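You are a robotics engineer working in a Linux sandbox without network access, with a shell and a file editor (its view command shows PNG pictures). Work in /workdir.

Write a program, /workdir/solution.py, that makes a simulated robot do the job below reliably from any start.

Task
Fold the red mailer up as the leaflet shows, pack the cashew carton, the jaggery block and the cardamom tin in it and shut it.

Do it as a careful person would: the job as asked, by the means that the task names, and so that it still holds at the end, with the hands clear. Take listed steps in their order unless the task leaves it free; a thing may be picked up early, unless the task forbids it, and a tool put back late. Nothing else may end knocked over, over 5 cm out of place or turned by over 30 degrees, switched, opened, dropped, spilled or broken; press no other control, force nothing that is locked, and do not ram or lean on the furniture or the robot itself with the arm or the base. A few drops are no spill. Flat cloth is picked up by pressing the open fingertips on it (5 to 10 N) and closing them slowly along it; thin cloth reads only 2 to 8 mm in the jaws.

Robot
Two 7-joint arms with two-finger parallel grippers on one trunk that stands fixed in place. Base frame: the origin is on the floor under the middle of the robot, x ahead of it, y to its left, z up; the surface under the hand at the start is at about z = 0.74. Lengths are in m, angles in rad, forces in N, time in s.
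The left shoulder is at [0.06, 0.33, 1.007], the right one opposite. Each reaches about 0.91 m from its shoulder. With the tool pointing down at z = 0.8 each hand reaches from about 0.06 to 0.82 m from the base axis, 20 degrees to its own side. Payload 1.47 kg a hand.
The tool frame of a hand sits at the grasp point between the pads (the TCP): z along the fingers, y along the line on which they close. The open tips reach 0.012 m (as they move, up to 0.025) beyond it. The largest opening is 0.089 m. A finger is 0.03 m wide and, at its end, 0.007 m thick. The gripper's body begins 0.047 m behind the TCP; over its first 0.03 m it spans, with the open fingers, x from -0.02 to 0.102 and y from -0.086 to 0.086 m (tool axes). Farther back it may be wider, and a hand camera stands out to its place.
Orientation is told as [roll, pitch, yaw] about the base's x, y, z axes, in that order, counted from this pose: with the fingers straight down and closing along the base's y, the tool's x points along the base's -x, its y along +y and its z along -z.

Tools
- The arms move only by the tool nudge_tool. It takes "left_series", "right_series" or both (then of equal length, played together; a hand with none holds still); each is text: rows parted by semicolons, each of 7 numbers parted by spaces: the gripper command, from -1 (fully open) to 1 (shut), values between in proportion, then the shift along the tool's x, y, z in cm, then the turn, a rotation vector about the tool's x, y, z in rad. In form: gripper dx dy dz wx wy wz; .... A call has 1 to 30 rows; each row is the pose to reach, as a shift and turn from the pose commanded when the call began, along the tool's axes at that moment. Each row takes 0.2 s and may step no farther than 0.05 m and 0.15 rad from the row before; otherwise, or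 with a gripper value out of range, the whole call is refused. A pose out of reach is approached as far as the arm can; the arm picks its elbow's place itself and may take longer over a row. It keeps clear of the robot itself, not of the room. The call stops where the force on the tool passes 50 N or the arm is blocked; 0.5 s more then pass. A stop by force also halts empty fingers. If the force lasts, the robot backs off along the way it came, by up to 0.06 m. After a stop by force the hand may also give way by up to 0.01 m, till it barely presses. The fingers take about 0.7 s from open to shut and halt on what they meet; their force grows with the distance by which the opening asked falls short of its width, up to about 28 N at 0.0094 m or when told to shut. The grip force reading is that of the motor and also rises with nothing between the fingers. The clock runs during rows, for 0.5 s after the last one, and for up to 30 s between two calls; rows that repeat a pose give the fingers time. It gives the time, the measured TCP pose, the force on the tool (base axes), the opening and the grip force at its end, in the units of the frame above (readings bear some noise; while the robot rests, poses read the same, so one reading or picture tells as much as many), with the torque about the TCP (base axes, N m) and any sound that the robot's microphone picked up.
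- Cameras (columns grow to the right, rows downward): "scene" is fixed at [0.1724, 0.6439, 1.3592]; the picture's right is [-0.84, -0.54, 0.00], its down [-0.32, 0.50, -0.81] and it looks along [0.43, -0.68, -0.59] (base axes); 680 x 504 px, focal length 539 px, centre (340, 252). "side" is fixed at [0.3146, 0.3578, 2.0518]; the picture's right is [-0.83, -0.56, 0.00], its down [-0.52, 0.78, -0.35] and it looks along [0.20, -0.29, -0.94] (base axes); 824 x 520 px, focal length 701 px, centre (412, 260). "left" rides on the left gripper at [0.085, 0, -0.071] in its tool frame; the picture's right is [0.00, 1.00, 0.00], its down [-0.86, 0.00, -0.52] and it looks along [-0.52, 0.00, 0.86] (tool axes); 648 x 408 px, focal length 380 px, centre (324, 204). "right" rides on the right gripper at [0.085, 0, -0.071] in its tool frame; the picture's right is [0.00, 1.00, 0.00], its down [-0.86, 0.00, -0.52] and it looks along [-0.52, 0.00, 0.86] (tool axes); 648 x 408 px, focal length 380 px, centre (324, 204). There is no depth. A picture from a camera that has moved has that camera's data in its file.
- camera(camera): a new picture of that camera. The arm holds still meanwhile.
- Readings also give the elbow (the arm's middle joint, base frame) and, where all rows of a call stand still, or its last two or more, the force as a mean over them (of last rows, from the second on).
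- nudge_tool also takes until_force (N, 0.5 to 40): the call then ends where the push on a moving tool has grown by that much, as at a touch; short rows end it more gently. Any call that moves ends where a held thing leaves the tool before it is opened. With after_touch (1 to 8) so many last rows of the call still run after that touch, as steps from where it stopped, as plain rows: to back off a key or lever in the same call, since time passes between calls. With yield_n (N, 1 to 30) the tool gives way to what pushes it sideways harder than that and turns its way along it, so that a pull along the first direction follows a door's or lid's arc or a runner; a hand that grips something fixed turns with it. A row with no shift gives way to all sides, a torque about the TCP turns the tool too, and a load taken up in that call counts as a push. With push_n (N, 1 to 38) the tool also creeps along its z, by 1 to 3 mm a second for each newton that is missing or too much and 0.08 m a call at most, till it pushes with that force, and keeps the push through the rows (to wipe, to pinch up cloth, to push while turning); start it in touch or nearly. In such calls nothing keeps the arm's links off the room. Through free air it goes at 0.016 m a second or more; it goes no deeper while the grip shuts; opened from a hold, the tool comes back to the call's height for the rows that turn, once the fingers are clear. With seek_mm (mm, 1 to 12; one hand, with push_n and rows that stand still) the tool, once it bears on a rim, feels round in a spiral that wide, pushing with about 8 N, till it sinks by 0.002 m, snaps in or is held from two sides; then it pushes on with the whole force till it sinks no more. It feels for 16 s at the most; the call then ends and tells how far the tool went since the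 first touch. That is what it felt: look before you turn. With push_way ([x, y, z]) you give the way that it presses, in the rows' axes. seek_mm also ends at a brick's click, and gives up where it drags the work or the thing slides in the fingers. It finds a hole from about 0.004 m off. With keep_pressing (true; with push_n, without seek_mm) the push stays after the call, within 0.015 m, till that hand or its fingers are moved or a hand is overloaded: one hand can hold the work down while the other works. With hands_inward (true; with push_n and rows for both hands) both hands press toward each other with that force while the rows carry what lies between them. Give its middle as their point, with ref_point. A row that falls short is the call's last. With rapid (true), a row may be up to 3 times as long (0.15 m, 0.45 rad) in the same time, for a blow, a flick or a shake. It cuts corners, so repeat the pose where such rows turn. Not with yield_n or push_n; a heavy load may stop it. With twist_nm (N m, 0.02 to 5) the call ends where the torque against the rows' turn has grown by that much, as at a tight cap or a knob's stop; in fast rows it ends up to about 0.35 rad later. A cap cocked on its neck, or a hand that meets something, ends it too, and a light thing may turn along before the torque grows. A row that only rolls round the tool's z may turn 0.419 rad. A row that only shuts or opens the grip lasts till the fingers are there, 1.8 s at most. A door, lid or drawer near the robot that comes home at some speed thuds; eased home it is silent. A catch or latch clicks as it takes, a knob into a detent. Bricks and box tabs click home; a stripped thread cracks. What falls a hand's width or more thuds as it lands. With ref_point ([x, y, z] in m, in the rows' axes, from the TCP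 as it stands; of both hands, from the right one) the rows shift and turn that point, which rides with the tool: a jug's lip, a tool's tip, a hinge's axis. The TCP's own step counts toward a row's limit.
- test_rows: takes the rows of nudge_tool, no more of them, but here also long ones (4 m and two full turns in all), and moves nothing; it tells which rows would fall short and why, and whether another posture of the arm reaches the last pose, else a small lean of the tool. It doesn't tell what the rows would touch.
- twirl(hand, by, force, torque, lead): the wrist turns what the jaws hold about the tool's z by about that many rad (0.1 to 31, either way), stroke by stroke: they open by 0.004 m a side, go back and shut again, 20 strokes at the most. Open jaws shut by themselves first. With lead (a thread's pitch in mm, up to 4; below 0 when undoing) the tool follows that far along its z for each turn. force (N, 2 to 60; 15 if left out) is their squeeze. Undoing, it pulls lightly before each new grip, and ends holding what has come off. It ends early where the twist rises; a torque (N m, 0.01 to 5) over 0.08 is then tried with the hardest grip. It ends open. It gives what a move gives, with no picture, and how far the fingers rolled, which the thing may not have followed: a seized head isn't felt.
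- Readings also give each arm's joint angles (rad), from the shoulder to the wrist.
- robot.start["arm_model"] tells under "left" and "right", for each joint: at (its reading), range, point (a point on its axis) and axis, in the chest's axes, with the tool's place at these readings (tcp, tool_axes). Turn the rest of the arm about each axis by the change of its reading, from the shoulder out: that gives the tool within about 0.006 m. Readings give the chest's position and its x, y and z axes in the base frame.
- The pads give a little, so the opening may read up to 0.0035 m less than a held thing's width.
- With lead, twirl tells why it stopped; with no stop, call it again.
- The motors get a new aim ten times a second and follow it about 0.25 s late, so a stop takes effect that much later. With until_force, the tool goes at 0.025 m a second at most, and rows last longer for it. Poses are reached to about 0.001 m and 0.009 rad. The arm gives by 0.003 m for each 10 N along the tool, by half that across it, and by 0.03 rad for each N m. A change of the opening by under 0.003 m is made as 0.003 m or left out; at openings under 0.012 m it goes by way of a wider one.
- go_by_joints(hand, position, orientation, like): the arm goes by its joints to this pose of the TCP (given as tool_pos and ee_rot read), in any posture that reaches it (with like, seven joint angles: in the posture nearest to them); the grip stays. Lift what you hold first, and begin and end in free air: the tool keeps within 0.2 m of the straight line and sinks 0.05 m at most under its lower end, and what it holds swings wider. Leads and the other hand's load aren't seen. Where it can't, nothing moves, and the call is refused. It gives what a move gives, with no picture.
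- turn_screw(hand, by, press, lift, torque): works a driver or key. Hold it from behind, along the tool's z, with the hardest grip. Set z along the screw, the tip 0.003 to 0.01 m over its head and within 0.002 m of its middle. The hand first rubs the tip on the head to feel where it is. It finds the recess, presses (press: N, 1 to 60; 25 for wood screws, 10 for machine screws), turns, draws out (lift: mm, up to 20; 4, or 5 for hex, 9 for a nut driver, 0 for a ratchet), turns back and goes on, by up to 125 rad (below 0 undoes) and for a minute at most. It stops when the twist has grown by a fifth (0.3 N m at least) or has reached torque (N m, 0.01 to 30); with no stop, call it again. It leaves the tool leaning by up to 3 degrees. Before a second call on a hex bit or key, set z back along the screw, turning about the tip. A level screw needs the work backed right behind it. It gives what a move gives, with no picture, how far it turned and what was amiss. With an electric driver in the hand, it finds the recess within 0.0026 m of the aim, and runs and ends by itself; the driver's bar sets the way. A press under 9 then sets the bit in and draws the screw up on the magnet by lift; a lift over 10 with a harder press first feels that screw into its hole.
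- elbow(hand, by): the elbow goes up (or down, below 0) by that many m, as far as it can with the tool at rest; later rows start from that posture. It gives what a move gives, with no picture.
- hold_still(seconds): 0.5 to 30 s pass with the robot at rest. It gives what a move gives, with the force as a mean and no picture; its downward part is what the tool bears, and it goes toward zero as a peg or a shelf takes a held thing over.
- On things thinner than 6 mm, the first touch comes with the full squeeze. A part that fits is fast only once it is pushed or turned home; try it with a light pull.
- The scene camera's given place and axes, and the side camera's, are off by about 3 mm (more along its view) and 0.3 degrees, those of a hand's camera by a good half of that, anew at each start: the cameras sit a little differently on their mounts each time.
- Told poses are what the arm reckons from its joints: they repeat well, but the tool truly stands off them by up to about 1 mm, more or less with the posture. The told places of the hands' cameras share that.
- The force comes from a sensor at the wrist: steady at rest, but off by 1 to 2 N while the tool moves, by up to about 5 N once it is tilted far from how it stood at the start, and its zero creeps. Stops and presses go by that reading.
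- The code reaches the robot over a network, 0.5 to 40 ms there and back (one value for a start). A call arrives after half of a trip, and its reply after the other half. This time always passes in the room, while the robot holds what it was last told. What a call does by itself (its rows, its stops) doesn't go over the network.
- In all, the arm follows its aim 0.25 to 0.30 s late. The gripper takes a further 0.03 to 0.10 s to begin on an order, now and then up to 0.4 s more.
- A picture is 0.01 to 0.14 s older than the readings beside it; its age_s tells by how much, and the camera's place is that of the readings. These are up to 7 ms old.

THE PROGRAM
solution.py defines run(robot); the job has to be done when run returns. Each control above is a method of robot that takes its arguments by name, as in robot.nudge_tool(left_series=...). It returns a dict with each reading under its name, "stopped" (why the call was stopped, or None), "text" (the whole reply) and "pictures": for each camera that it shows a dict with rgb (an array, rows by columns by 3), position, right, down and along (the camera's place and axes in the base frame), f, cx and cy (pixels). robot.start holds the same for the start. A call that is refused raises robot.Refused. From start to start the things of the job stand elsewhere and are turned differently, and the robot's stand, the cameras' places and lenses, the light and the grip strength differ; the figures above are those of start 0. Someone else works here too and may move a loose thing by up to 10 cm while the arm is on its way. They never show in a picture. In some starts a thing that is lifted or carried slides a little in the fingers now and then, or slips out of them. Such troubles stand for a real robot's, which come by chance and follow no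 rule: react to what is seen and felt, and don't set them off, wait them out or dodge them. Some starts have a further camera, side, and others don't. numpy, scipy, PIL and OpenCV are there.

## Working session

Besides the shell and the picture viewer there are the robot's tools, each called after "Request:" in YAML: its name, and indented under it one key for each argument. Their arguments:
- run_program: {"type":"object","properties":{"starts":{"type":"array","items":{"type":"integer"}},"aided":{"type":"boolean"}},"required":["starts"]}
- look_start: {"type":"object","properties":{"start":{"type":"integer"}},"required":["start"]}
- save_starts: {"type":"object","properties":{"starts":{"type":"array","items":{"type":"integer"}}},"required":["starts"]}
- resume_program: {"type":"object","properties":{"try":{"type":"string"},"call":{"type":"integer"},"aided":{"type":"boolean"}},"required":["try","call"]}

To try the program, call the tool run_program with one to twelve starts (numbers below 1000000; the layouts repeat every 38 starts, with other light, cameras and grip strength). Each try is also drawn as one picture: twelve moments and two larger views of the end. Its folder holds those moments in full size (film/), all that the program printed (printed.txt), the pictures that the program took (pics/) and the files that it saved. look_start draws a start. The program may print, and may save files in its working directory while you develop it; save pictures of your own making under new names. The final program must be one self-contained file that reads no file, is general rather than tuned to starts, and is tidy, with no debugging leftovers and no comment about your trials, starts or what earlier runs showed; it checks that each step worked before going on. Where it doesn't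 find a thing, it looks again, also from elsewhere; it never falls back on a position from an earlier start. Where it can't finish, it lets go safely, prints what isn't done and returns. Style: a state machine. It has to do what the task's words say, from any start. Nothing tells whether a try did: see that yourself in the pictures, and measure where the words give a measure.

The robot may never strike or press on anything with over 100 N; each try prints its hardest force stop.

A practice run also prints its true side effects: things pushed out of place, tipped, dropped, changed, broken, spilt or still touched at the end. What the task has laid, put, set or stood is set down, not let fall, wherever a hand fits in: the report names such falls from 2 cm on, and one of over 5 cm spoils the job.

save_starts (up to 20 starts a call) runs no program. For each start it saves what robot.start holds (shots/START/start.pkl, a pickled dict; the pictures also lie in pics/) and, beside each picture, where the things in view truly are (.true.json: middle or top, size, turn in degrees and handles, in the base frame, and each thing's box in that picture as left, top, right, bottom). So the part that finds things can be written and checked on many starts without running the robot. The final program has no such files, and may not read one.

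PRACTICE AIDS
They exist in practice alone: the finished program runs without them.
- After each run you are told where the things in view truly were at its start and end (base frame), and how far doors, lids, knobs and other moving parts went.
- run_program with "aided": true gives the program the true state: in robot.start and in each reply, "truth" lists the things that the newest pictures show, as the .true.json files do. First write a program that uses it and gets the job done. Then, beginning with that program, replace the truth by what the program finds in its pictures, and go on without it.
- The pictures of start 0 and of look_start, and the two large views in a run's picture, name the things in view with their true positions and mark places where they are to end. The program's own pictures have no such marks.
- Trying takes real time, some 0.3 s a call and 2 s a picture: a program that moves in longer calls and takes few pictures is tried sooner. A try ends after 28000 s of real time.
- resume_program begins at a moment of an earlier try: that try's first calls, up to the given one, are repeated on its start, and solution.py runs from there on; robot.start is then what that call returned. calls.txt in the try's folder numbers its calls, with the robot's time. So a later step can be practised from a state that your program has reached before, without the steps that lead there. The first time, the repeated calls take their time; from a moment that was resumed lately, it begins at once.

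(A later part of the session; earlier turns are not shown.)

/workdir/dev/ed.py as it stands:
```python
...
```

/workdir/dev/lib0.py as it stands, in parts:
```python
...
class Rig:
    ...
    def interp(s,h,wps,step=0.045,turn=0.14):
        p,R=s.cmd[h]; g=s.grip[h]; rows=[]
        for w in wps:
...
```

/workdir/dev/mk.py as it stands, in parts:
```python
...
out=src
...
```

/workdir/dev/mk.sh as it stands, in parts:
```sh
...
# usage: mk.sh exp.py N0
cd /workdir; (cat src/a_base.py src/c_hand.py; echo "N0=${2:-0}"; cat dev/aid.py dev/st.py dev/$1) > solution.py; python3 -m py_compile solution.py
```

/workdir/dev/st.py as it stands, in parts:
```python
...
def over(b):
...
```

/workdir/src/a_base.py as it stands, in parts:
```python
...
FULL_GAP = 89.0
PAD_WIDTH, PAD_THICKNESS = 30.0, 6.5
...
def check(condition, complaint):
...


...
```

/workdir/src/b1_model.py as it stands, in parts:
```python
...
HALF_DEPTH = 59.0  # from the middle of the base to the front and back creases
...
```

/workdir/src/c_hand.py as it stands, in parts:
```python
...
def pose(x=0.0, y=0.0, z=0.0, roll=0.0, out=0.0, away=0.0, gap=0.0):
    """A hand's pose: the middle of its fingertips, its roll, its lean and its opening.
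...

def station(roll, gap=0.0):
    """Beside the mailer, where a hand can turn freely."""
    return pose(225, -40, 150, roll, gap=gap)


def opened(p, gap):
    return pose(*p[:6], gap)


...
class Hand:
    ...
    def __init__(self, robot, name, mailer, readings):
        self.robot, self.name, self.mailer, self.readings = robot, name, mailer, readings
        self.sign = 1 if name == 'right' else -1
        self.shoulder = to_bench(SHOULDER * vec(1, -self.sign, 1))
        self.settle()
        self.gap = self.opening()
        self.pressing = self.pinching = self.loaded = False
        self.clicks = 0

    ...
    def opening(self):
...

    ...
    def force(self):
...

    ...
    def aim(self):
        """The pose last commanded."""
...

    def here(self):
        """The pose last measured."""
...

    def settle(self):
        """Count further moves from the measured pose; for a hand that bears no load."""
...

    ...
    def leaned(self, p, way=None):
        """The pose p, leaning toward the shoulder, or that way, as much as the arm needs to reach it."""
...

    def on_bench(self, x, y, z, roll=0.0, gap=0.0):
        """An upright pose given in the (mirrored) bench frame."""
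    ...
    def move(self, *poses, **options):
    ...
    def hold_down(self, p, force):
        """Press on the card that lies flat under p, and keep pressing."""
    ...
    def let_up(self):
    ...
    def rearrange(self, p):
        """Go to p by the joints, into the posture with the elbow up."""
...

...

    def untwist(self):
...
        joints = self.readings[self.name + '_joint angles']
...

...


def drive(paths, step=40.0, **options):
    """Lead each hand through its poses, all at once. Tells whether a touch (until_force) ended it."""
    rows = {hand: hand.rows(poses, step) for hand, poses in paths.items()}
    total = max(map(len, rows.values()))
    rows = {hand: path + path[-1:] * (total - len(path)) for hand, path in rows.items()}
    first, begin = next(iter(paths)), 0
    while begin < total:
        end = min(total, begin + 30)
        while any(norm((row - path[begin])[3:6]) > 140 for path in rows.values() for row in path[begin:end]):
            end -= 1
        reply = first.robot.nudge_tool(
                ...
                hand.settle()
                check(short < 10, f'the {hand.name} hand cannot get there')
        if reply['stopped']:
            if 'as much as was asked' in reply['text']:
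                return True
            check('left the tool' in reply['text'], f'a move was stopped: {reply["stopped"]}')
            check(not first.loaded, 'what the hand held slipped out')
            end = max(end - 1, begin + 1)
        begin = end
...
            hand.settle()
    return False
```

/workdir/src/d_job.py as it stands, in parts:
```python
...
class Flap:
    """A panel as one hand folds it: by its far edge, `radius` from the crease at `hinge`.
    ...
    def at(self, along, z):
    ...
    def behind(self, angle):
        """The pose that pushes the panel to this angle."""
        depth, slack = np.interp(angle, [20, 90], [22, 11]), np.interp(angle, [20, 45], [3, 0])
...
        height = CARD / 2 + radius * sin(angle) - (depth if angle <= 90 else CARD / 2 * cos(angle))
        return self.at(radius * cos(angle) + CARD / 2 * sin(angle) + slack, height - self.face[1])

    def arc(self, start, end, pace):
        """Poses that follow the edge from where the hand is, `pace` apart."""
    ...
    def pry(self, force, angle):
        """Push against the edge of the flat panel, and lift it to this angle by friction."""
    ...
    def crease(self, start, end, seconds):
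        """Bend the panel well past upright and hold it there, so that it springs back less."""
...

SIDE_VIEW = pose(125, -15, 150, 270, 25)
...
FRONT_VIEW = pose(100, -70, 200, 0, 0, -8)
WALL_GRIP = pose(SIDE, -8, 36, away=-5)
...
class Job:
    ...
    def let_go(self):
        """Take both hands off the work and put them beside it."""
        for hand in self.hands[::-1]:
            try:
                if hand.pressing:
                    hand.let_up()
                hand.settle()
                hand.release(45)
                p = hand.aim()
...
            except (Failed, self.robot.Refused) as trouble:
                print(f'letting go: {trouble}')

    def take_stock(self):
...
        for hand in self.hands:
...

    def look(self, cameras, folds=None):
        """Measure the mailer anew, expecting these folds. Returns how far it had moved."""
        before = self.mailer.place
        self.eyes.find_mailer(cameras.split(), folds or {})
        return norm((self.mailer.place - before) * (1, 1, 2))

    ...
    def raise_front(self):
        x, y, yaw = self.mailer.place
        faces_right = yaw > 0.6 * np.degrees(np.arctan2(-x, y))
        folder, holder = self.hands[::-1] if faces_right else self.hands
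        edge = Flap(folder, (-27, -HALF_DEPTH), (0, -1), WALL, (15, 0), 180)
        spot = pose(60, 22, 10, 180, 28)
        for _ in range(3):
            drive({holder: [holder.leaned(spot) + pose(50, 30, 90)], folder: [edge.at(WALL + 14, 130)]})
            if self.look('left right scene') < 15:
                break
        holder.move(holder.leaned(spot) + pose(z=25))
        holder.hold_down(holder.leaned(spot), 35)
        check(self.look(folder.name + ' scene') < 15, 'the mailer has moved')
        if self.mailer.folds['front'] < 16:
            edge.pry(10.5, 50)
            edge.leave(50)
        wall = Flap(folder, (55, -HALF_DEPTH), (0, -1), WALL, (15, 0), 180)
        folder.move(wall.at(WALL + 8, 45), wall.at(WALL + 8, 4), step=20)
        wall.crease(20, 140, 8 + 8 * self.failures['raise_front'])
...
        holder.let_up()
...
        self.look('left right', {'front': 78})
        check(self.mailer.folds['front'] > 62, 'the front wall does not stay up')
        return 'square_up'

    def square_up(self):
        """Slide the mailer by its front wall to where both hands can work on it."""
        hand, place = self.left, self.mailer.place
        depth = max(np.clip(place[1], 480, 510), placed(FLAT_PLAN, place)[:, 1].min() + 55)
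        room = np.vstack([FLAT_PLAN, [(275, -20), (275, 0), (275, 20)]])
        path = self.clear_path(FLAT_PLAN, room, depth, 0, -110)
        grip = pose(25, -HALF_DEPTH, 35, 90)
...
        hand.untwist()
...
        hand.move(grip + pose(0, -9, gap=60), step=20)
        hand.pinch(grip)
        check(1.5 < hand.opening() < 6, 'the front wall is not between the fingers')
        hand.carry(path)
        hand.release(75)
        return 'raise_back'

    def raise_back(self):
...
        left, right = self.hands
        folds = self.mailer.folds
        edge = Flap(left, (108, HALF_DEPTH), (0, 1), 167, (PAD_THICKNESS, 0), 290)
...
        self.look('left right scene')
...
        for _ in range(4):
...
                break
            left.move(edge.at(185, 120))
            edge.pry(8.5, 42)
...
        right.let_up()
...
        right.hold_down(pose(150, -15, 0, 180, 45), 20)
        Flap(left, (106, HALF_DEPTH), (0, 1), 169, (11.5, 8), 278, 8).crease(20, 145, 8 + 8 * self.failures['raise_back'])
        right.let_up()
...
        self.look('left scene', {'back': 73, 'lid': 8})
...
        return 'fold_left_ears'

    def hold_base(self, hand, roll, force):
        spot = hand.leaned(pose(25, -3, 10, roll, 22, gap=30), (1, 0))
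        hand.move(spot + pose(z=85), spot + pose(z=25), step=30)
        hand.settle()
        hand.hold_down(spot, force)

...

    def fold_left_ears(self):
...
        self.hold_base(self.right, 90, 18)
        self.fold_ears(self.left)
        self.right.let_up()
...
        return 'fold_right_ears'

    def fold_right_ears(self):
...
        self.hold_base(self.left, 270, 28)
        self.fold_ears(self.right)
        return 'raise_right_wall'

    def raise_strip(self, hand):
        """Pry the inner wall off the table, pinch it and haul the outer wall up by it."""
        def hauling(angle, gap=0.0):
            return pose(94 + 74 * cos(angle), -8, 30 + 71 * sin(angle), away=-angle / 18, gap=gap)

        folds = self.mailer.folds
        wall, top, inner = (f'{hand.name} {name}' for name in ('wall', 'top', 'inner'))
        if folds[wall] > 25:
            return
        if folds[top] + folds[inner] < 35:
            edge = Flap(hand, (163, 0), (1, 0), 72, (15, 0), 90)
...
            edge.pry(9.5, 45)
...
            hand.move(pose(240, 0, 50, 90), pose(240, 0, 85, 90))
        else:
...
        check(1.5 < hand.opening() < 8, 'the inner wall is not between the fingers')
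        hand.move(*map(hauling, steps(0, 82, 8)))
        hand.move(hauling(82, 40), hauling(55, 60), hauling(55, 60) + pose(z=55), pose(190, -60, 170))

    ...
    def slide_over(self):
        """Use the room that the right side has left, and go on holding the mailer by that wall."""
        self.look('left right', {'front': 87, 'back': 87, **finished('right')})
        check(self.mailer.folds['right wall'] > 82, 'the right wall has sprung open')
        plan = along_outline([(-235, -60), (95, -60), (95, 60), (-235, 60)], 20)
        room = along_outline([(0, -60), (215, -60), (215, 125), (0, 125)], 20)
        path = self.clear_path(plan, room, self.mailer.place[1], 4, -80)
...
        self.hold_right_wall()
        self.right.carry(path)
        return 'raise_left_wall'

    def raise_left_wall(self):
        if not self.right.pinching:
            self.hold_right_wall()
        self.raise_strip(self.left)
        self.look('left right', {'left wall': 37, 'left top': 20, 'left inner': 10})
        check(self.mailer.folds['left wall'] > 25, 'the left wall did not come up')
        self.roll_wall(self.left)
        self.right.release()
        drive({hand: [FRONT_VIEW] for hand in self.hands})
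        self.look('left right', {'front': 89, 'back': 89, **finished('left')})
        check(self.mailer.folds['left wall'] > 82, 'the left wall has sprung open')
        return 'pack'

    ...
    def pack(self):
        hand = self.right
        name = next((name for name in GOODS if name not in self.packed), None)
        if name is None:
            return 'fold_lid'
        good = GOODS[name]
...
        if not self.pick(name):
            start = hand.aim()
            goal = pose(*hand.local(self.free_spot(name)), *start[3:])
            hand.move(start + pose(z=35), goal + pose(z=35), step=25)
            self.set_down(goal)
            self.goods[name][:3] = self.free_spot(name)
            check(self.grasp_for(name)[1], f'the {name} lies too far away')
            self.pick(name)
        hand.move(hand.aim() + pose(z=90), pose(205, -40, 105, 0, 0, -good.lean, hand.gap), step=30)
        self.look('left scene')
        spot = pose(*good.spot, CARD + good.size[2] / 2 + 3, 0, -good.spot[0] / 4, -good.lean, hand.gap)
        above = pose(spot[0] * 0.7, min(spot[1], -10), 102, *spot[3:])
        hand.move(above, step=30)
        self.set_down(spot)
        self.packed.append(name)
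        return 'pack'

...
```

```bash
cd /workdir && python3 - <<'E'
import re
def sub(f,a,b,n=1):
    s=open(f).read(); assert s.count(a)>=1,(f,a); assert n==0 or s.count(a)==n,(a,s.count(a)); open(f,'w').write(s.replace(a,b))
open('dev/ed.py','w').write('''def sub(f,a,b,n=1):
    f='/workdir/src/'+f if '/' not in f else f
    s=open(f).read(); assert s.count(a)>=1,('missing',a); assert n==0 or s.count(a)==n,(a,s.count(a)); open(f,'w').write(s.replace(a,b))
def between(f,a,z,b):
    f='/workdir/src/'+f if '/' not in f else f
    s=open(f).read(); assert s.count(a)==1,(a,s.count(a)); i=s.index(a); j=s.index(z,i+len(a)); open(f,'w').write(s[:i]+b+s[j:])
''')
import sys; sys.path.insert(0,'dev')
from ed import *
H='c_hand.py'; J='d_job.py'
between(H,'    def untwist(self):','\n\ndef drive','''    def home(self):
        return self.on_bench(290, 380, 270, 180, self.gap)

    def untwist(self):
        """From above the work: leave a posture with the elbow down or the wrist turned over."""
        joints = self.readings[self.name + '_joint angles']
        if abs(joints[2]) > 1.4 or abs(joints[4]) > 2.3 or joints[5] < 0:
            self.rearrange(self.home())

    def park(self, roll, gap=0.0):
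        """Go beside the mailer and turn to this roll there."""
        self.move(pose(*station(roll)[:3], *self.aim()[3:]))
        self.untwist()
        self.move(station(roll, gap))
''')
sub(H,'''def opened(p, gap):''','''def station(roll, gap=0.0):
    """Beside the mailer, where a hand can turn freely."""
    return pose(225, -40, 150, roll, gap=gap)


def opened(p, gap):''')
between(J,'def station(roll','SIDE_VIEW =','')
sub(H,'''        self.tcp, self.axes = tcp, axes

    def home''','''        self.settle()

    def home''')
sub(H,'''        begin = end
    return False''','''        begin = end
    for hand in paths:
        if not options and not hand.pinching and norm(hand.force()) < 1.2 and norm(hand.here() - hand.aim()) > 2:
            hand.settle()
    return False''')
sub(J,'''        radius = self.radius - (depth if angle > 90 else 0)
''','''        radius = self.radius - (np.interp(angle, [90, 130], [depth, max(depth, self.radius - 115)]) if angle > 90 else 0)
''')
sub(J,'''        folder.move(pose(55, -90, 110, 180), pose(70, -10, 210, 180))
        holder.let_up()
        holder.move(pose(170, 60, 170, 180, 10))
''','''        folder.move(folder.leaned(pose(55, -100, 110, 180)), folder.leaned(pose(70, -10, 210, 180)))
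        holder.let_up()
        holder.move(holder.leaned(pose(170, 60, 170, 180, 10)))
''')
sub(J,'''        grip = pose(25, -HALF_DEPTH, 35, 90)
        drive({hand: [grip + pose(0, -9, 60, gap=60)], self.right: [self.right.on_bench(190, 470, 200, 90)]})
''','''        grip = pose(25, -HALF_DEPTH, 35, 90)
        self.right.untwist()
        self.right.move(self.right.on_bench(190, 470, 200, 90))
        hand.untwist()
        hand.move(grip + pose(0, -9, 60, gap=60))
''')
between(J,'    def raise_back(self):','    def hold_base','''    def raise_back(self):
        """The back wall is lifted by the far edge of a lid wing, which gives the longest lever."""
        left, right = self.hands
        folds = self.mailer.folds
        edge = Flap(left, (108, HALF_DEPTH), (0, 1), 167, (PAD_THICKNESS, 0), 290)
        left.park(270)
        drive({left: [BACK_VIEW], right: [pose(110, 0, 130, 90, 22, gap=30)]})
        self.look('left right scene')
        self.hold_base(right, 90, 28)
        for _ in range(4):
            if folds['back'] + folds['lid'] / 2 > 18:
                break
            left.move(edge.at(185, 120))
            edge.pry(8.5, 42)
            left.move(*[p + pose(roll=-12, out=8) * min(1, i / 4) - pose(z=min(i + 1, 4)) for i, p in enumerate(edge.arc(42, 80, 10))])
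            left.move(edge.at(120, 130), edge.at(185, 110), BACK_VIEW)
            self.look('left scene', {'back': 24, 'lid': 2})
        check(folds['back'] + folds['lid'] / 2 > 18, 'the back wall does not come off the table')
        right.let_up()
        drive({right: [pose(152, -5, 45, 90, 40), pose(152, -8, 30, 180, 45)],
               left: [edge.at(150, 150), edge.at(185, 110), edge.at(185, 60)]})
        right.hold_down(pose(150, -15, 0, 180, 45), 20)
        Flap(left, (106, HALF_DEPTH), (0, 1), 169, (11.5, 8), 278, 8).crease(20, 145, 8 + 8 * self.failures['raise_back'])
        right.let_up()
        drive({right: [pose(160, -10, 110, 180, 45)], left: [pose(200, 160, 140, 270), pose(200, 0, 150, 270, 25), SIDE_VIEW]})
        right.park(90)
        self.look('left scene', {'back': 73, 'lid': 8})
        check(folds['back'] > 60, 'the back wall does not stay up')
        return 'fold_left_ears'

''')
sub(J,"FRONT_VIEW = ","BACK_VIEW = pose(170, 70, 190, 270, 15)\nFRONT_VIEW = ")
sub(J,'''        self.right.move(pose(25, -3, 100, 90, 22), station(90), station(270))
''','''        self.right.move(pose(25, -3, 100, 90, 22))
''')
sub(J,'''    def fold_left_ears(self):
''','''    def fold_left_ears(self):
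        self.left.park(270)
        self.right.park(90)
''')
sub(J,'''    def fold_right_ears(self):
''','''    def fold_right_ears(self):
        self.right.park(270)
        self.left.park(270)
''')
sub(J,"        right.park(90)\n        self.look('left scene', {'back': 73","        self.look('left scene', {'back': 73")
between(J,"            hand.move(station(hand.aim()[3]), station(90))","        check(1.5 < hand.opening() < 8","""            hand.park(90)
            edge.pry(9.5, 45)
            hand.move(pose(200, 0, 50, 90), pose(162, 0, 50, 90), step=12)
            hand.move(pose(240, 0, 50, 90), pose(240, 0, 85, 90))
        else:
            hand.park(0)
        hand.move(pose(192, -8, 85, gap=85))
        hand.move(pose(192, -8, 7, gap=85), pose(186, -8, 7, gap=82), pose(177, -8, 26, gap=60),
                  hauling(0, 20), hauling(0), hauling(0), step=20)
""")
sub(J,'''        self.left.move(station(270), pose(260, -40, 150, 180))
''','''        self.left.park(180)
''')
sub(J,'''        self.left.untwist()
        self.raise_strip(self.left)''','''        self.raise_strip(self.left)''')
sub(J,'''        drive({hand: [station(min(hand.aim()[3], 90), FULL_GAP)],
               self.left: [station(self.left.aim()[3]), pose(190, -15, 170, 270, 30)]})
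        hand.untwist()
''','''        hand.park(min(hand.aim()[3], 90), FULL_GAP)
        self.left.park(270)
        self.left.move(pose(190, -15, 170, 270, 30))
''')
sub(J,'''        drive({hand: [station(90, 60)] for hand in self.hands})
        for hand in self.hands:
            hand.untwist()
''','''        for hand in self.hands:
            hand.park(90, 60)
''')
between(J,"                p = hand.aim()\n                hand.move(pose(*p[:2], max(p[2], 150)","            except","""                p = hand.aim()
                hand.move(hand.leaned(pose(*p[:2], max(p[2], 150), *p[3:])), step=20)
                hand.move(hand.leaned(pose(*station(0)[:3], *p[3:])))
""")
between(J,"    def take_stock(self):","    def look(",'''    def take_stock(self):
        """After a trouble, look at the mailer from afar and from both sides."""
        for hand in self.hands:
            hand.rearrange(hand.home())
        self.look('scene side')
        x, y, _ = self.mailer.place
        drive({hand: [hand.leaned(hand.on_bench(hand.sign * x + 130, y - 20, 290, 270))] for hand in self.hands})
        self.look('left right')

''')
E
python3 dev/mk.py true && timeout 100 python3 dev/fake.py 4 34 10 23
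```

```text
952 lines
4 [-241.  604.   41.]->[-270.  510.    0.] bulge -30 [-270.  510.    0.]->[-240.  510.    4.] bulge 0 cas cas jag jag 4
34 [-179.  477.   72.]->[-170.  480.    0.] bulge 0 [-170.  480.    0.]->[-150.  480.    4.] bulge 0 4
10 [-117.  433.  -36.]->[-120.  480.    0.] bulge 0 [-120.  480.    0.]->[-90. 480.   4.] bulge 0 4
23 [-143.  500.    4.]->[-110.  500.    0.] bulge 0 [-110.  500.    0.]->[-80. 500.   4.] bulge 0 4
```

Request:
run_program:
  starts: [23,10,4,34]
  aided: true

```text
start 23: the program ran to its end; ended at 383 s after 220 calls; force stops 0; side effects: none; picture: runs/044_start23/film.png
truly, at the start (base frame, m): red mailer middle [0.5, 0.143, 0.741], turned -86.0 degrees; cashew carton middle [0.589, -0.324, 0.758], turned 89.0 degrees; red mailer inside top [0.504, 0.144, 0.743], turned -86.0 degrees; jaggery block middle [0.684, -0.321, 0.758], turned 96.0 degrees; cardamom tin middle [0.494, -0.327, 0.758], turned 92.0 degrees; red mailer front wall middle [0.408, 0.137, 0.741], turned to 0.0 degrees (shut 90.0, open 0.0); goods board middle [0.589, -0.324, 0.744], turned 92.0 degrees; red mailer left front ear middle [0.401, 0.253, 0.741], turned to -0.0 degrees (shut 90.0, open 0.0); red mailer right front ear middle [0.417, 0.021, 0.741], turned to -0.0 degrees (shut 90.0, open 0.0); red mailer left outer wall middle [0.492, 0.271, 0.741], turned to -0.0 degrees (shut 90.0, open 0.0); red mailer right outer wall middle [0.509, 0.016, 0.741], turned to -0.0 degrees (shut 90.0, open 0.0); red mailer back wall middle [0.593, 0.15, 0.741], turned to -0.0 degrees (shut 90.0, open 0.0); red mailer left wall top middle [0.489, 0.308, 0.741], turned to 0.0 degrees (shut 90.0, open 0.0); red mailer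 right wall top middle [0.512, -0.021, 0.741], turned to 0.0 degrees (shut 90.0, open 0.0); red mailer left back ear middle [0.584, 0.266, 0.741], turned to 0.0 degrees (shut 90.0, open 0.0); red mailer right back ear middle [0.6, 0.034, 0.741], turned to 0.0 degrees (shut 90.0, open 0.0)
truly, at the end (base frame, m): red mailer middle [0.506, 0.138, 0.741], turned -92.0 degrees; cashew carton middle [0.589, -0.324, 0.758], turned 89.0 degrees; red mailer inside top [0.51, 0.138, 0.743], turned -92.0 degrees; jaggery block middle [0.684, -0.321, 0.758], turned 96.0 degrees; cardamom tin middle [0.494, -0.327, 0.758], turned 92.0 degrees; red mailer right inner wall middle [0.5, -0.017, 0.819], turned to 48.2 degrees (shut 90.0, open 0.0); red mailer right wall top middle [0.5, -0.013, 0.784], turned to 2.8 degrees (shut 90.0, open 0.0); red mailer left inner wall middle [0.515, 0.339, 0.742], turned to -0.0 degrees (shut 90.0, open 0.0); red mailer left lid wing middle [0.593, 0.242, 0.865], turned to 1.4 degrees (shut 90.0, open 0.0); red mailer right lid wing middle [0.585, 0.027, 0.865], turned to -0.7 degrees (shut 90.0, open 0.0); red mailer left wall top middle [0.513, 0.303, 0.742], turned to 0.0 degrees (shut 90.0, open 0.0); red mailer left front ear middle [0.472, 0.231, 0.778], turned to 87.3 degrees (shut 90.0, open 0.0); red mailer right outer wall middle [0.501, 0.017, 0.762], turned to 35.9 degrees (shut 90.0, open 0.0); red mailer right front ear middle [0.465, 0.049, 0.778], turned to 88.2 degrees (shut 90.0, open 0.0); red mailer left outer wall middle [0.512, 0.265, 0.742], turned to 0.0 degrees (shut 90.0, open 0.0); red mailer left back ear middle [0.552, 0.228, 0.78], turned to 85.9 degrees (shut 90.0, open 0.0)
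truly, parts that move: red mailer front wall turns from 90 (shut) to 0 (open) degrees: 0 at the start, 0 to 136.9 on the way, 81 at the end; red mailer left front ear turns from 90 (shut) to 0 (open) degrees: -0 at the start, -4.5 to 151.9 on the way, 87.3 at the end; red mailer right front ear turns from 90 (shut) to 0 (open) degrees: -0 at the start, -4.5 to 153 on the way, 88.2 at the end; red mailer left outer wall turns from 90 (shut) to 0 (open) degrees: -0 at the start, -0 to -0 on the way, 0 at the end; red mailer right outer wall turns from 90 (shut) to 0 (open) degrees: -0 at the start, -0.1 to 80.6 on the way, 35.9 at the end; red mailer back wall turns from 90 (shut) to 0 (open) degrees: -0 at the start, -0 to 82.5 on the way, 75.6 at the end; red mailer left wall top turns from 90 (shut) to 0 (open) degrees: 0 at the start, 0 to 0 on the way, 0 at the end; red mailer right wall top turns from 90 (shut) to 0 (open) degrees: 0 at the start, -1.3 to 15.2 on the way, 2.8 at the end
>> survey [0] 0s
>> raise_front [6] 3s
>> square_up [55] 82s
>> raise_back [61] 97s
>> fold_left_ears [117] 206s
>> fold_right_ears [137] 245s
>> raise_right_wall [156] 287s
>> close_right_wall [177] 322s
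close_right_wall: the right hand cannot get there
letting go: the right hand cannot get there
>> close_right_wall [198] 351s
close_right_wall: the left hand cannot get there
>> close_right_wall [213] 370s
close_right_wall: the left hand cannot get there
Not done: the mailer is not folded, packed or shut
end F=82 B=74 lfe=87 lbe=86 lO=0 lT=0 lI=-0 rfe=88 rO=36 rI=48 rT=3 L=8 rbe=85 rW=-1 lW=1 K=-0

start 10: the program ran to its end; ended at 351 s after 195 calls; force stops 0; side effects: none; picture: runs/044_start10/film.png
truly, at the start (base frame, m): red mailer middle [0.433, 0.117, 0.741], turned -126.0 degrees; cashew carton middle [0.534, -0.223, 0.758], turned -72.0 degrees; red mailer inside top [0.436, 0.115, 0.743], turned -126.0 degrees; jaggery block middle [0.446, -0.257, 0.758], turned -65.0 degrees; cardamom tin middle [0.623, -0.189, 0.758], turned -69.0 degrees; red mailer back wall middle [0.509, 0.063, 0.741], turned to -0.0 degrees (shut 90.0, open 0.0); red mailer front wall middle [0.358, 0.171, 0.741], turned to 0.0 degrees (shut 90.0, open 0.0); red mailer left outer wall middle [0.507, 0.221, 0.741], turned to -0.0 degrees (shut 90.0, open 0.0); red mailer right outer wall middle [0.359, 0.014, 0.741], turned to -0.0 degrees (shut 90.0, open 0.0); red mailer left back ear middle [0.575, 0.159, 0.741], turned to 0.0 degrees (shut 90.0, open 0.0); red mailer right back ear middle [0.44, -0.03, 0.741], turned to 0.0 degrees (shut 90.0, open 0.0); red mailer left front ear middle [0.426, 0.265, 0.741], turned to -0.0 degrees (shut 90.0, open 0.0); red mailer lid middle [0.583, 0.01, 0.741], turned to -0.0 degrees (shut 90.0, open 0.0); red mailer left wall top middle [0.529, 0.252, 0.741], turned to 0.0 degrees (shut 90.0, open 0.0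); red mailer right wall top middle [0.337, -0.017, 0.741], turned to 0.0 degrees (shut 90.0, open 0.0); red mailer left lid wing middle [0.646, 0.097, 0.741], turned to 0.0 degrees (shut 90.0, open 0.0)
truly, at the end (base frame, m): red mailer middle [0.482, 0.153, 0.741], turned -93.0 degrees; cashew carton middle [0.534, -0.223, 0.758], turned -72.0 degrees; red mailer inside top [0.486, 0.152, 0.743], turned -93.0 degrees; jaggery block middle [0.446, -0.257, 0.758], turned -65.0 degrees; cardamom tin middle [0.623, -0.189, 0.758], turned -69.0 degrees; red mailer right inner wall middle [0.474, -0.006, 0.819], turned to 41.1 degrees (shut 90.0, open 0.0); red mailer right wall top middle [0.474, 0.002, 0.784], turned to 3.3 degrees (shut 90.0, open 0.0); red mailer left inner wall middle [0.492, 0.354, 0.742], turned to -0.0 degrees (shut 90.0, open 0.0); red mailer left lid wing middle [0.574, 0.255, 0.864], turned to 1.4 degrees (shut 90.0, open 0.0); red mailer left wall top middle [0.49, 0.317, 0.742], turned to 0.0 degrees (shut 90.0, open 0.0); red mailer right lid wing middle [0.564, 0.041, 0.864], turned to -0.8 degrees (shut 90.0, open 0.0); red mailer left front ear middle [0.449, 0.246, 0.778], turned to 87.4 degrees (shut 90.0, open 0.0); red mailer right outer wall middle [0.476, 0.032, 0.762], turned to 36.3 degrees (shut 90.0, open 0.0); red mailer right front ear middle [0.44, 0.064, 0.778], turned to 88.1 degrees (shut 90.0, open 0.0); red mailer left outer wall middle [0.489, 0.28, 0.742], turned to 0.0 degrees (shut 90.0, open 0.0); red mailer left back ear middle [0.527, 0.242, 0.779], turned to 85.9 degrees (shut 90.0, open 0.0)
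truly, parts that move: red mailer back wall turns from 90 (shut) to 0 (open) degrees: -0 at the start, -0 to 85.5 on the way, 77.7 at the end; red mailer front wall turns from 90 (shut) to 0 (open) degrees: 0 at the start, 0 to 138.5 on the way, 81.9 at the end; red mailer left outer wall turns from 90 (shut) to 0 (open) degrees: -0 at the start, -0 to 0.1 on the way, 0 at the end; red mailer right outer wall turns from 90 (shut) to 0 (open) degrees: -0 at the start, -0.2 to 81.1 on the way, 36.3 at the end; red mailer left back ear turns from 90 (shut) to 0 (open) degrees: 0 at the start, -6.8 to 149.6 on the way, 85.9 at the end; red mailer right back ear turns from 90 (shut) to 0 (open) degrees: 0 at the start, -6.8 to 148.2 on the way, 84.7 at the end; red mailer left front ear turns from 90 (shut) to 0 (open) degrees: -0 at the start, -7.4 to 152.7 on the way, 87.4 at the end; red mailer lid turns from 90 (shut) to 0 (open) degrees: -0 at the start, -4.3 to 14.3 on the way, -1.3 at the end
>> survey [0] 0s
>> raise_front [6] 4s
>> square_up [41] 63s
>> raise_back [47] 78s
>> fold_left_ears [91] 167s
>> fold_right_ears [112] 208s
>> raise_right_wall [131] 250s
>> close_right_wall [152] 287s
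close_right_wall: the right hand cannot get there
letting go: the right hand cannot get there
>> close_right_wall [173] 320s
close_right_wall: the left hand cannot get there
>> close_right_wall [188] 341s
close_right_wall: the left hand cannot get there
Not done: the mailer is not folded, packed or shut
end F=82 B=78 lfe=87 lbe=86 lO=0 lT=0 lI=-0 rbe=85 rO=36 rT=3 rI=41 rW=-1 rfe=88 L=-1 lW=1 K=0

start 4: the program ran to its end; ended at 363 s after 194 calls; force stops 0; side effects: none; picture: runs/044_start4/film.png
truly, at the start (base frame, m): red mailer middle [0.604, 0.241, 0.741], turned -49.0 degrees; cashew carton middle [0.692, -0.076, 0.758], turned 73.0 degrees; red mailer inside top [0.607, 0.243, 0.743], turned -49.0 degrees; jaggery block middle [0.784, -0.1, 0.758], turned 80.0 degrees; cardamom tin middle [0.6, -0.052, 0.758], turned 76.0 degrees; red mailer left front ear middle [0.459, 0.269, 0.741], turned to -0.0 degrees (shut 90.0, open 0.0); red mailer front wall middle [0.534, 0.18, 0.741], turned to 0.0 degrees (shut 90.0, open 0.0); red mailer left outer wall middle [0.521, 0.337, 0.741], turned to -0.0 degrees (shut 90.0, open 0.0); red mailer left wall top middle [0.496, 0.365, 0.741], turned to 0.0 degrees (shut 90.0, open 0.0); red mailer left inner wall middle [0.472, 0.393, 0.741], turned to 0.0 degrees (shut 90.0, open 0.0); goods board middle [0.692, -0.076, 0.744], turned 76.0 degrees; red mailer right front ear middle [0.611, 0.093, 0.741], turned to -0.0 degrees (shut 90.0, open 0.0); red mailer left back ear middle [0.597, 0.389, 0.741], turned to 0.0 degrees (shut 90.0, open 0.0); red mailer back wall middle [0.675, 0.302, 0.741], turned to -0.0 degrees (shut 90.0, open 0.0); red mailer right outer wall middle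 [0.687, 0.144, 0.741], turned to -0.0 degrees (shut 90.0, open 0.0); red mailer right wall top middle [0.712, 0.116, 0.741], turned to 0.0 degrees (shut 90.0, open 0.0)
truly, at the end (base frame, m): red mailer middle [0.514, 0.304, 0.741], turned -93.0 degrees; cashew carton middle [0.692, -0.076, 0.758], turned 73.0 degrees; red mailer inside top [0.518, 0.304, 0.743], turned -93.0 degrees; jaggery block middle [0.784, -0.1, 0.758], turned 80.0 degrees; cardamom tin middle [0.6, -0.052, 0.758], turned 76.0 degrees; red mailer right inner wall middle [0.505, 0.145, 0.819], turned to 44.3 degrees (shut 90.0, open 0.0); red mailer right wall top middle [0.505, 0.153, 0.783], turned to 1.4 degrees (shut 90.0, open 0.0); red mailer left inner wall middle [0.525, 0.505, 0.742], turned to -0.0 degrees (shut 90.0, open 0.0); red mailer left lid wing middle [0.605, 0.406, 0.865], turned to 1.4 degrees (shut 90.0, open 0.0); red mailer left wall top middle [0.523, 0.468, 0.742], turned to 0.0 degrees (shut 90.0, open 0.0); red mailer right lid wing middle [0.593, 0.192, 0.864], turned to -0.3 degrees (shut 90.0, open 0.0); red mailer left front ear middle [0.48, 0.397, 0.778], turned to 87.1 degrees (shut 90.0, open 0.0); red mailer right outer wall middle [0.507, 0.183, 0.762], turned to 35.8 degrees (shut 90.0, open 0.0); red mailer right front ear middle [0.47, 0.215, 0.778], turned to 87.7 degrees (shut 90.0, open 0.0); red mailer left outer wall middle [0.521, 0.431, 0.742], turned to 0.0 degrees (shut 90.0, open 0.0); red mailer left back ear middle [0.559, 0.393, 0.779], turned to 85.8 degrees (shut 90.0, open 0.0)
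truly, parts that move: red mailer left front ear turns from 90 (shut) to 0 (open) degrees: -0 at the start, -2 to 152.7 on the way, 87.1 at the end; red mailer front wall turns from 90 (shut) to 0 (open) degrees: 0 at the start, 0 to 135.4 on the way, 80 at the end; red mailer left outer wall turns from 90 (shut) to 0 (open) degrees: -0 at the start, -0 to 0.1 on the way, 0 at the end; red mailer left wall top turns from 90 (shut) to 0 (open) degrees: 0 at the start, 0 to 0 on the way, 0 at the end; red mailer left inner wall turns from 90 (shut) to 0 (open) degrees: 0 at the start, 0 to 0 on the way, -0 at the end; red mailer right front ear turns from 90 (shut) to 0 (open) degrees: -0 at the start, -2 to 152.5 on the way, 87.7 at the end; red mailer left back ear turns from 90 (shut) to 0 (open) degrees: 0 at the start, -7 to 150 on the way, 85.8 at the end; red mailer back wall turns from 90 (shut) to 0 (open) degrees: -0 at the start, -0 to 85.2 on the way, 78.3 at the end
>> survey [0] 0s
>> raise_front [6] 2s
>> square_up [41] 62s
>> raise_back [47] 78s
>> fold_left_ears [91] 168s
>> fold_right_ears [111] 207s
>> raise_right_wall [130] 252s
>> close_right_wall [151] 289s
close_right_wall: the right hand cannot get there
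letting go: the right hand cannot get there
>> close_right_wall [172] 332s
close_right_wall: the left hand cannot get there
>> close_right_wall [187] 352s
close_right_wall: the left hand cannot get there
Not done: the mailer is not folded, packed or shut
end F=80 B=78 lfe=87 lbe=86 lO=0 lT=0 lI=-0 rfe=88 rO=36 rT=1 lW=1 L=-1 rbe=84 K=-0 rI=44 rW=-0

start 34: the program ran to its end; ended at 548 s after 307 calls; force stops 0; side effects: none; picture: runs/044_start34/film.png
truly, at the start (base frame, m): red mailer middle [0.477, 0.179, 0.741], turned -17.0 degrees; cashew carton middle [0.581, -0.226, 0.758], turned 168.0 degrees; red mailer inside top [0.478, 0.183, 0.743], turned -17.0 degrees; jaggery block middle [0.595, -0.132, 0.758], turned 175.0 degrees; cardamom tin middle [0.567, -0.32, 0.758], turned 171.0 degrees; red mailer front wall middle [0.449, 0.09, 0.741], turned to 0.0 degrees (shut 90.0, open 0.0); red mailer left outer wall middle [0.355, 0.217, 0.741], turned to -0.0 degrees (shut 90.0, open 0.0); red mailer left front ear middle [0.338, 0.126, 0.741], turned to -0.0 degrees (shut 90.0, open 0.0); red mailer back wall middle [0.505, 0.268, 0.741], turned to -0.0 degrees (shut 90.0, open 0.0); red mailer left wall top middle [0.32, 0.228, 0.741], turned to -0.0 degrees (shut 90.0, open 0.0); red mailer left back ear middle [0.393, 0.301, 0.741], turned to 0.0 degrees (shut 90.0, open 0.0); red mailer left inner wall middle [0.285, 0.239, 0.741], turned to -0.0 degrees (shut 90.0, open 0.0); red mailer right outer wall middle [0.598, 0.14, 0.741], turned to -0.0 degrees (shut 90.0, open 0.0); red mailer right front ear middle [0.56, 0.056, 0.741], turned to -0.0 degrees (shut 90.0, open 0.0); goods board middle [0.581, -0.226, 0.744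], turned 171.0 degrees; red mailer right back ear middle [0.615, 0.231, 0.741], turned to 0.0 degrees (shut 90.0, open 0.0)
truly, at the end (base frame, m): red mailer middle [0.484, 0.204, 0.741], turned -93.0 degrees; cashew carton middle [0.581, -0.226, 0.758], turned 168.0 degrees; red mailer inside top [0.488, 0.204, 0.743], turned -93.0 degrees; jaggery block middle [0.595, -0.132, 0.758], turned 175.0 degrees; cardamom tin middle [0.567, -0.32, 0.758], turned 171.0 degrees; red mailer right inner wall middle [0.475, 0.045, 0.819], turned to 41.2 degrees (shut 90.0, open 0.0); red mailer right wall top middle [0.476, 0.053, 0.784], turned to 3.7 degrees (shut 90.0, open 0.0); red mailer left inner wall middle [0.494, 0.405, 0.742], turned to -0.0 degrees (shut 90.0, open 0.0); red mailer left lid wing middle [0.571, 0.307, 0.865], turned to 1.4 degrees (shut 90.0, open 0.0); red mailer right lid wing middle [0.561, 0.092, 0.865], turned to -0.7 degrees (shut 90.0, open 0.0); red mailer left wall top middle [0.492, 0.369, 0.742], turned to 0.0 degrees (shut 90.0, open 0.0); red mailer left front ear middle [0.45, 0.297, 0.778], turned to 87.5 degrees (shut 90.0, open 0.0); red mailer right outer wall middle [0.477, 0.083, 0.762], turned to 35.8 degrees (shut 90.0, open 0.0); red mailer right front ear middle [0.441, 0.115, 0.778], turned to 88.6 degrees (shut 90.0, open 0.0); red mailer left outer wall middle [0.49, 0.331, 0.742], turned to 0.0 degrees (shut 90.0, open 0.0); red mailer left back ear middle [0.53, 0.294, 0.78], turned to 84.0 degrees (shut 90.0, open 0.0)
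truly, parts that move: red mailer front wall turns from 90 (shut) to 0 (open) degrees: 0 at the start, 0 to 137.3 on the way, 81.1 at the end; red mailer left outer wall turns from 90 (shut) to 0 (open) degrees: -0 at the start, -0 to -0 on the way, 0 at the end; red mailer left front ear turns from 90 (shut) to 0 (open) degrees: -0 at the start, -5 to 152.9 on the way, 87.5 at the end; red mailer back wall turns from 90 (shut) to 0 (open) degrees: -0 at the start, -0 to 83.8 on the way, 76 at the end; red mailer left wall top turns from 90 (shut) to 0 (open) degrees: -0 at the start, -0 to -0 on the way, 0 at the end; red mailer left back ear turns from 90 (shut) to 0 (open) degrees: 0 at the start, -1.8 to 147.6 on the way, 84 at the end; red mailer left inner wall turns from 90 (shut) to 0 (open) degrees: -0 at the start, -0 to -0 on the way, -0 at the end; red mailer right outer wall turns from 90 (shut) to 0 (open) degrees: -0 at the start, -0 to 80.3 on the way, 35.8 at the end
>> survey [0] 0s
>> raise_front [6] 3s
>> square_up [41] 63s
>> raise_back [47] 77s
raise_back: the edge keeps slipping off the fingers
>> raise_back [119] 203s
raise_back: the edge keeps slipping off the fingers
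>> raise_back [179] 304s
>> fold_left_ears [203] 366s
>> fold_right_ears [224] 411s
>> raise_right_wall [243] 454s
>> close_right_wall [264] 490s
close_right_wall: the right hand cannot get there
letting go: the right hand cannot get there
>> close_right_wall [285] 520s
close_right_wall: the left hand cannot get there
>> close_right_wall [300] 538s
close_right_wall: the left hand cannot get there
Not done: the mailer is not folded, packed or shut
end F=82 B=75 L=7 lfe=88 lbe=84 lO=0 lT=0 lI=-0 lW=1 rO=36 rfe=89 rbe=85 rT=4 K=-1 rI=41 rW=-1
```

```bash
cd /workdir && cat > dev/lg.sh <<'E'
#!/bin/bash
# lg.sh RUN START from to [width]
grep -v "^\[[0-9]*\] [0-9]*s find_" /workdir/runs/$1_start$2/log.txt | awk -v a=$3 -v b=$4 '{ if (match($0,/^\[[0-9]+\]/)) n=substr($0,2,RLENGTH-2)+0; if (n>=a && n<=b) print }' | sed -e "$([ -z "$Q" ] && echo 's/ q\[[^]]*\]//g' || echo 's/zzz//')" -e 's/ m\[0 0 0\]//' -e 's/out of reach, approached as far as the arm can/OOR/' -e 's/ (1 is at the shoulder)//' | cut -c1-${5:-260}
E
chmod +x dev/lg.sh; Q=1 dev/lg.sh 044 10 140 166; dev/lg.sh 044 10 174 177; echo;  dev/lg.sh 044 10 56 91
```

```text
[140] 268s push<pry r[227.7 0.4 51.2][90 0 0] F[6.4 -2.9 3.9] w0.0 q[-0.2 0.4 0.7 2.2 -0.3 0.7 -0.9] rT=15 rI=34
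[141] 270s raise_strip<raise_right_wall r[162.2 -1.7 49.6][90 0 0] F[2.7 -1.1 -0.2] w0.0 q[-0. 0.4 0.7 2. -0.4 0.8 -0.7] rO=10 rI=97
[142] 271s raise_strip<raise_right_wall r[240.8 -1.5 84.3][90 0 0] F[0.3 -0.2 -0.3] w0.0 q[-0.3 0.2 0.7 2.2 -0.2 0.8 -1.] rO=1 rT=3 rI=47
[143] 274s raise_strip<raise_right_wall r[192.5 -9.4 85.][0 0 0] F[0.2 -0.7 -0.3] w85.3 q[-0.4 0.4 1. 2.1 -0.5 0.8 -2.3]
[144] 277s raise_strip<raise_right_wall r[168.4 -9.6 30.5][0 0 0] F[0.6 0.3 0.1] w3.2 q[-0.2 0.6 0.9 2.1 -0.6 0.8 -2.2] rO=4 rT=8 rI=78
[145] 280s raise_strip<raise_right_wall r[105.4 -9.4 99.][0 0 -4] F[1.8 1.9 -0.9] w3.2 q[-0.1 0.5 0.9 1.9 -0.6 0.9 -2.1] m[0 -1 0] rO=81 rT=-1 rI=10
[146] 282s raise_strip<raise_right_wall r[189.9 -61.4 169.9][0 0 0] F[0.5 -0.6 -0.3] w0.0 q[-0.6 -0.1 1.2 2.2 0.1 1. -2.6] m[0 -1 -1] rI=41
[147] 284s let_up<raise_right_wall l[21.9 -5. 23.3][269 23 -1] F[-0.5 0.1 0.4] w29.5 q[-0.6 0.4 0.9 2.4 0.3 0.4 1.5] LEFTTOOL m[0 -1 0]
[148] 285s let_up<raise_right_wall l[24.4 -5.5 23.][269 22 0] F[-0.4 -0.1 0.6] w29.5 q[-0.6 0.3 0.9 2.4 0.3 0.4 1.6] m[0 -1 0]
[149] 287s raise_right_wall l[0.8 -9.9 169.4][270 10 0] F[-0.1 0.3 0.] w0.0 q[-0.7 -0.1 1. 2.2 0.3 0.9 1.8] m[0 -1 0] rO=36 rT=3
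## >> close_right_wall [152] 287s
[153] 289s close_right_wall l[-91.1 -0.7 94.5][270 0 0] F[0. -0.1 0.3] w72.0 q[-0.2 0.5 0.9 2. -0.5 0.9 2.6]
[154] 290s close_right_wall l[-89.3 0.1 77.7][270 0 0] F[-0.3 -0. 0.4] w72.0 q[-0.2 0.5 0.9 2. -0.5 0.9 2.6]
[155] 291s touch<close_right_wall l[-89.7 0.5 69.4][270 0 0] F[-0.5 -0.2 1.2] w72.0 q[-0.2 0.5 0.9 2. -0.5 0.9 2.6] TOUCH
[156] 292s draw<close_right_wall l[-89.7 0.5 69.5][270 0 0] F[-0.2 -0.3 0.9] w72.0 q[-0.2 0.5 0.9 2. -0.5 0.9 2.6]
[157] 293s push<draw l[-91. 1.8 67.3][270 0 0] F[-0.3 0.1 5.9] w72.8 q[-0.2 0.5 0.9 2. -0.5 0.8 2.6] rbe=81
[158] 300s draw<close_right_wall l[-90.8 1.6 62.5][270 0 -1] F[-0.3 -0.1 7.] w48.0 q[-0.2 0.5 0.9 2. -0.5 0.9 2.6] F=86 B=86 L=-4
[159] 302s push<draw l[-90.8 1.6 62.5][270 0 -1] F[-0.1 -0. 7.] w48.0 q[-0.2 0.5 0.9 2. -0.5 0.9 2.6]
[160] 304s roll_wall<close_right_wall r[182. -4.6 72.7][6 1 -4] F[25.2 3.1 -9.2] w63.6 q[-0.4 0.4 1. 2.2 -0.5 0.8 -2.1] !!right hand OOR: row 10 (row 10: the arm would meet the other arm; short by 0.02 m and 0.035 rad) m[-1 1 0] F=82 B=81 rbe=93 rO=48 rI=53 L=
## close_right_wall: the right hand cannot get there
[161] 305s release<let_go r[183.4 -7.2 82.5][7 0 -3] F[22.9 5.9 -16.7] w80.8 q[-0.4 0.4 1. 2.1 -0.5 0.8 -2.1] !!right hand OOR: row 3 (row 3: the arm would meet the other arm; short by 0.01 m and 0.0 rad) m[-10 1 -1] rbe=85 rI=46
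## letting go: the right hand cannot get there
[162] 307s let_up<let_go l[-74.4 7.4 97.3][270 5 -1] F[14.2 -1. -5.6] w47.2 q[-0.4 0.4 1. 2.1 -0.4 0.8 2.4] m[-22 3 -3] B=78
[163] 308s release<let_go l[-79.2 6.6 148.][269 4 -1] F[3.1 0.2 0.4] w67.2 q[-0.4 0.3 1.1 2. -0.3 0.9 2.4] m[-28 3 -4]
[164] 309s let_go l[-79.7 6. 155.9][269 4 -1] F[1.4 0.2 -0.2] w67.2 q[-0.4 0.3 1.1 2. -0.3 1. 2.4] m[-30 3 -4]
[165] 311s let_go l[216.3 -40.5 160.6][269 4 -1] F[-0.5 0.1 0.3] w67.2 q[-0.8 -0.4 0.7 2.5 0.4 1. 1.3] m[-31 3 -4] rO=46
[166] 313s rearrange<take_stock l[171.6 -95.2 270.2][179 0 0] F[-0.2 -0. 0.4] w67.2 q[0.1 -0.5 0. 2.4 0. 1.3 0.1] m[-32 3 -4]
[174] 322s close_right_wall l[-35.5 -7.6 186.2][271 0 1] F[-0.3 -0.1 0.4] w61.6 !!left hand OOR: row 6 (row 6: the arm would meet the other arm; short by 0.029 m and 0.0 rad)
## close_right_wall: the left hand cannot get there
[175] 324s release<let_go r[131.1 -15.3 335.5][267 0 0] F[0.2 -0.2 -0.4] w20.0
[176] 325s let_go r[130.5 -15.2 336.1][267 0 0] F[0.2 -0.4 -0.4] w20.0
[177] 327s let_go r[225.1 -39.9 149.][267 0 0] F[0.2 -0.3 0.1] w20.0

[56] 90s hold_down<hold_base r[25.1 -2.8 12.5][90 22 0] F[0.3 -0.4 0.1] w29.5
[57] 92s touch<hold_down r[25.4 -3. 8.4][90 22 0] F[0. 0. 0.8] w29.5 TOUCH
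[58] 94s push<hold_down r[25.3 -3.2 7.7][90 23 -1] F[0.6 -3.6 27.5] w30.8
[59] 96s raise_back l[108.3 251.1 120.3][290 0 0] F[0. 0.1 -0.1] w0.0
[60] 98s pry<raise_back l[110.1 241.1 13.7][290 0 0] F[0. 0.1 0.1] w0.0
[61] 99s pry<raise_back l[106.8 241.3 5.8][290 0 0] F[-0.4 0.2 0.3] w0.0
[62] 101s touch<pry l[107.7 240.4 -0.7][290 0 0] F[0. 0.2 0.1] w0.0 TOUCH
[63] 102s pry<raise_back l[107.1 238.2 -0.6][290 0 -1] F[-0.3 1.5 3.] w0.0
[64] 103s push<pry l[107.4 232.5 -0.7][290 0 -1] F[-0.5 6.6 1.9] w0.0
[65] 110s push<pry l[109.1 206.7 83.3][290 0 -1] F[0.9 5.4 1.1] w0.0 m[0 -1 1] B=20 L=14 lW=6
[66] 112s push<pry l[107.9 185.5 107.2][290 0 0] F[-0.1 0. -0.3] w0.0 m[0 -1 0] B=6 L=-2 lW=1
[67] 114s leave<pry l[107.5 248.4 109.1][290 0 0] F[0. -0.1 -0.1] w0.0 m[0 -1 0]
[68] 116s pry<raise_back l[107.5 240.2 15.2][290 0 0] F[-0.1 0.2 -0.1] w0.0 m[0 -1 1]
[69] 117s pry<raise_back l[108. 240.4 4.1][290 0 0] F[-0.1 0.2 0.] w0.0 m[0 -1 1]
[70] 118s touch<pry l[107.5 239.9 -0.7][290 0 0] F[0. 0.2 0.1] w0.0 TOUCH
[71] 119s pry<raise_back l[107.4 238.8 -0.9][290 0 0] F[-0.3 4.1 1.8] w0.0
[72] 121s push<pry l[107.9 238.3 0.1][290 0 -1] F[0. 8.5 0.7] w0.0 m[0 -1 1]
[73] 127s push<pry l[108.6 208.6 81.4][290 0 0] F[1. 4.2 1.1] w0.0 m[0 -1 1] B=28 L=10 lW=6
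[74] 130s push<pry l[108.6 189.5 104.2][290 0 0] F[0.8 3.7 1.1] w0.0 m[0 -1 1] B=37
[75] 133s raise_back l[107.1 92.8 151.9][278 8 0] F[0.3 1.5 0.2] w0.0 m[0 -1 1] B=76
[76] 136s raise_back l[168.9 70.7 190.7][270 15 0] F[-0.1 -0.2 0.2] w0.0 m[0 -1 1] F=79 B=26 L=-0
[79] 137s let_up<raise_back r[25.8 -4.9 16.8][90 23 -1] F[0.1 -0. -0.2] w29.5 LEFTTOOL
[80] 138s let_up<raise_back r[25.4 -2.5 23.7][90 23 -1] F[0.3 -0.2 0.1] w29.5
[81] 142s raise_back l[107.5 251.5 60.4][290 0 0] F[0.3 0.2 0.3] w0.0 r[152.2 -8.5 30.3][180 45 0] F[0. 0. -0.1] w0.0 lW=1
[82] 143s hold_down<raise_back r[149.4 -15.2 11.4][180 45 0] F[0.1 -0.3 0.] w0.0
[83] 144s touch<hold_down r[149.9 -15.2 5.9][180 45 0] F[-0. -0.2 0.5] w0.0 TOUCH
[84] 146s push<hold_down r[149.9 -15.3 5.8][179 45 0] F[-1.1 -0.7 20.7] w0.0
[85] 152s crease<raise_back l[104.8 -20.4 63.1][278 8 0] F[-0.5 3.2 2.4] w0.0 B=138 rbe=-3 lW=11
[86] 160s wait<crease lbe=-7 rbe=-7
[87] 163s crease<raise_back l[105.1 169.5 116.2][278 8 0] F[-0.2 -0. 0.2] w0.0 B=80 lbe=-1 rbe=-1 lW=2
[88] 165s let_up<raise_back r[148.7 -15.1 21.3][180 45 0] F[-0.3 0.1 -0.1] w0.0
[89] 167s raise_back l[124.2 -14.3 151.3][270 25 0] F[-0.3 -0. 0.5] w0.0 r[159.1 -9.8 110.1][180 45 0] F[-0.4 0.1 0.] w0.0
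## >> fold_left_ears [91] 167s
```

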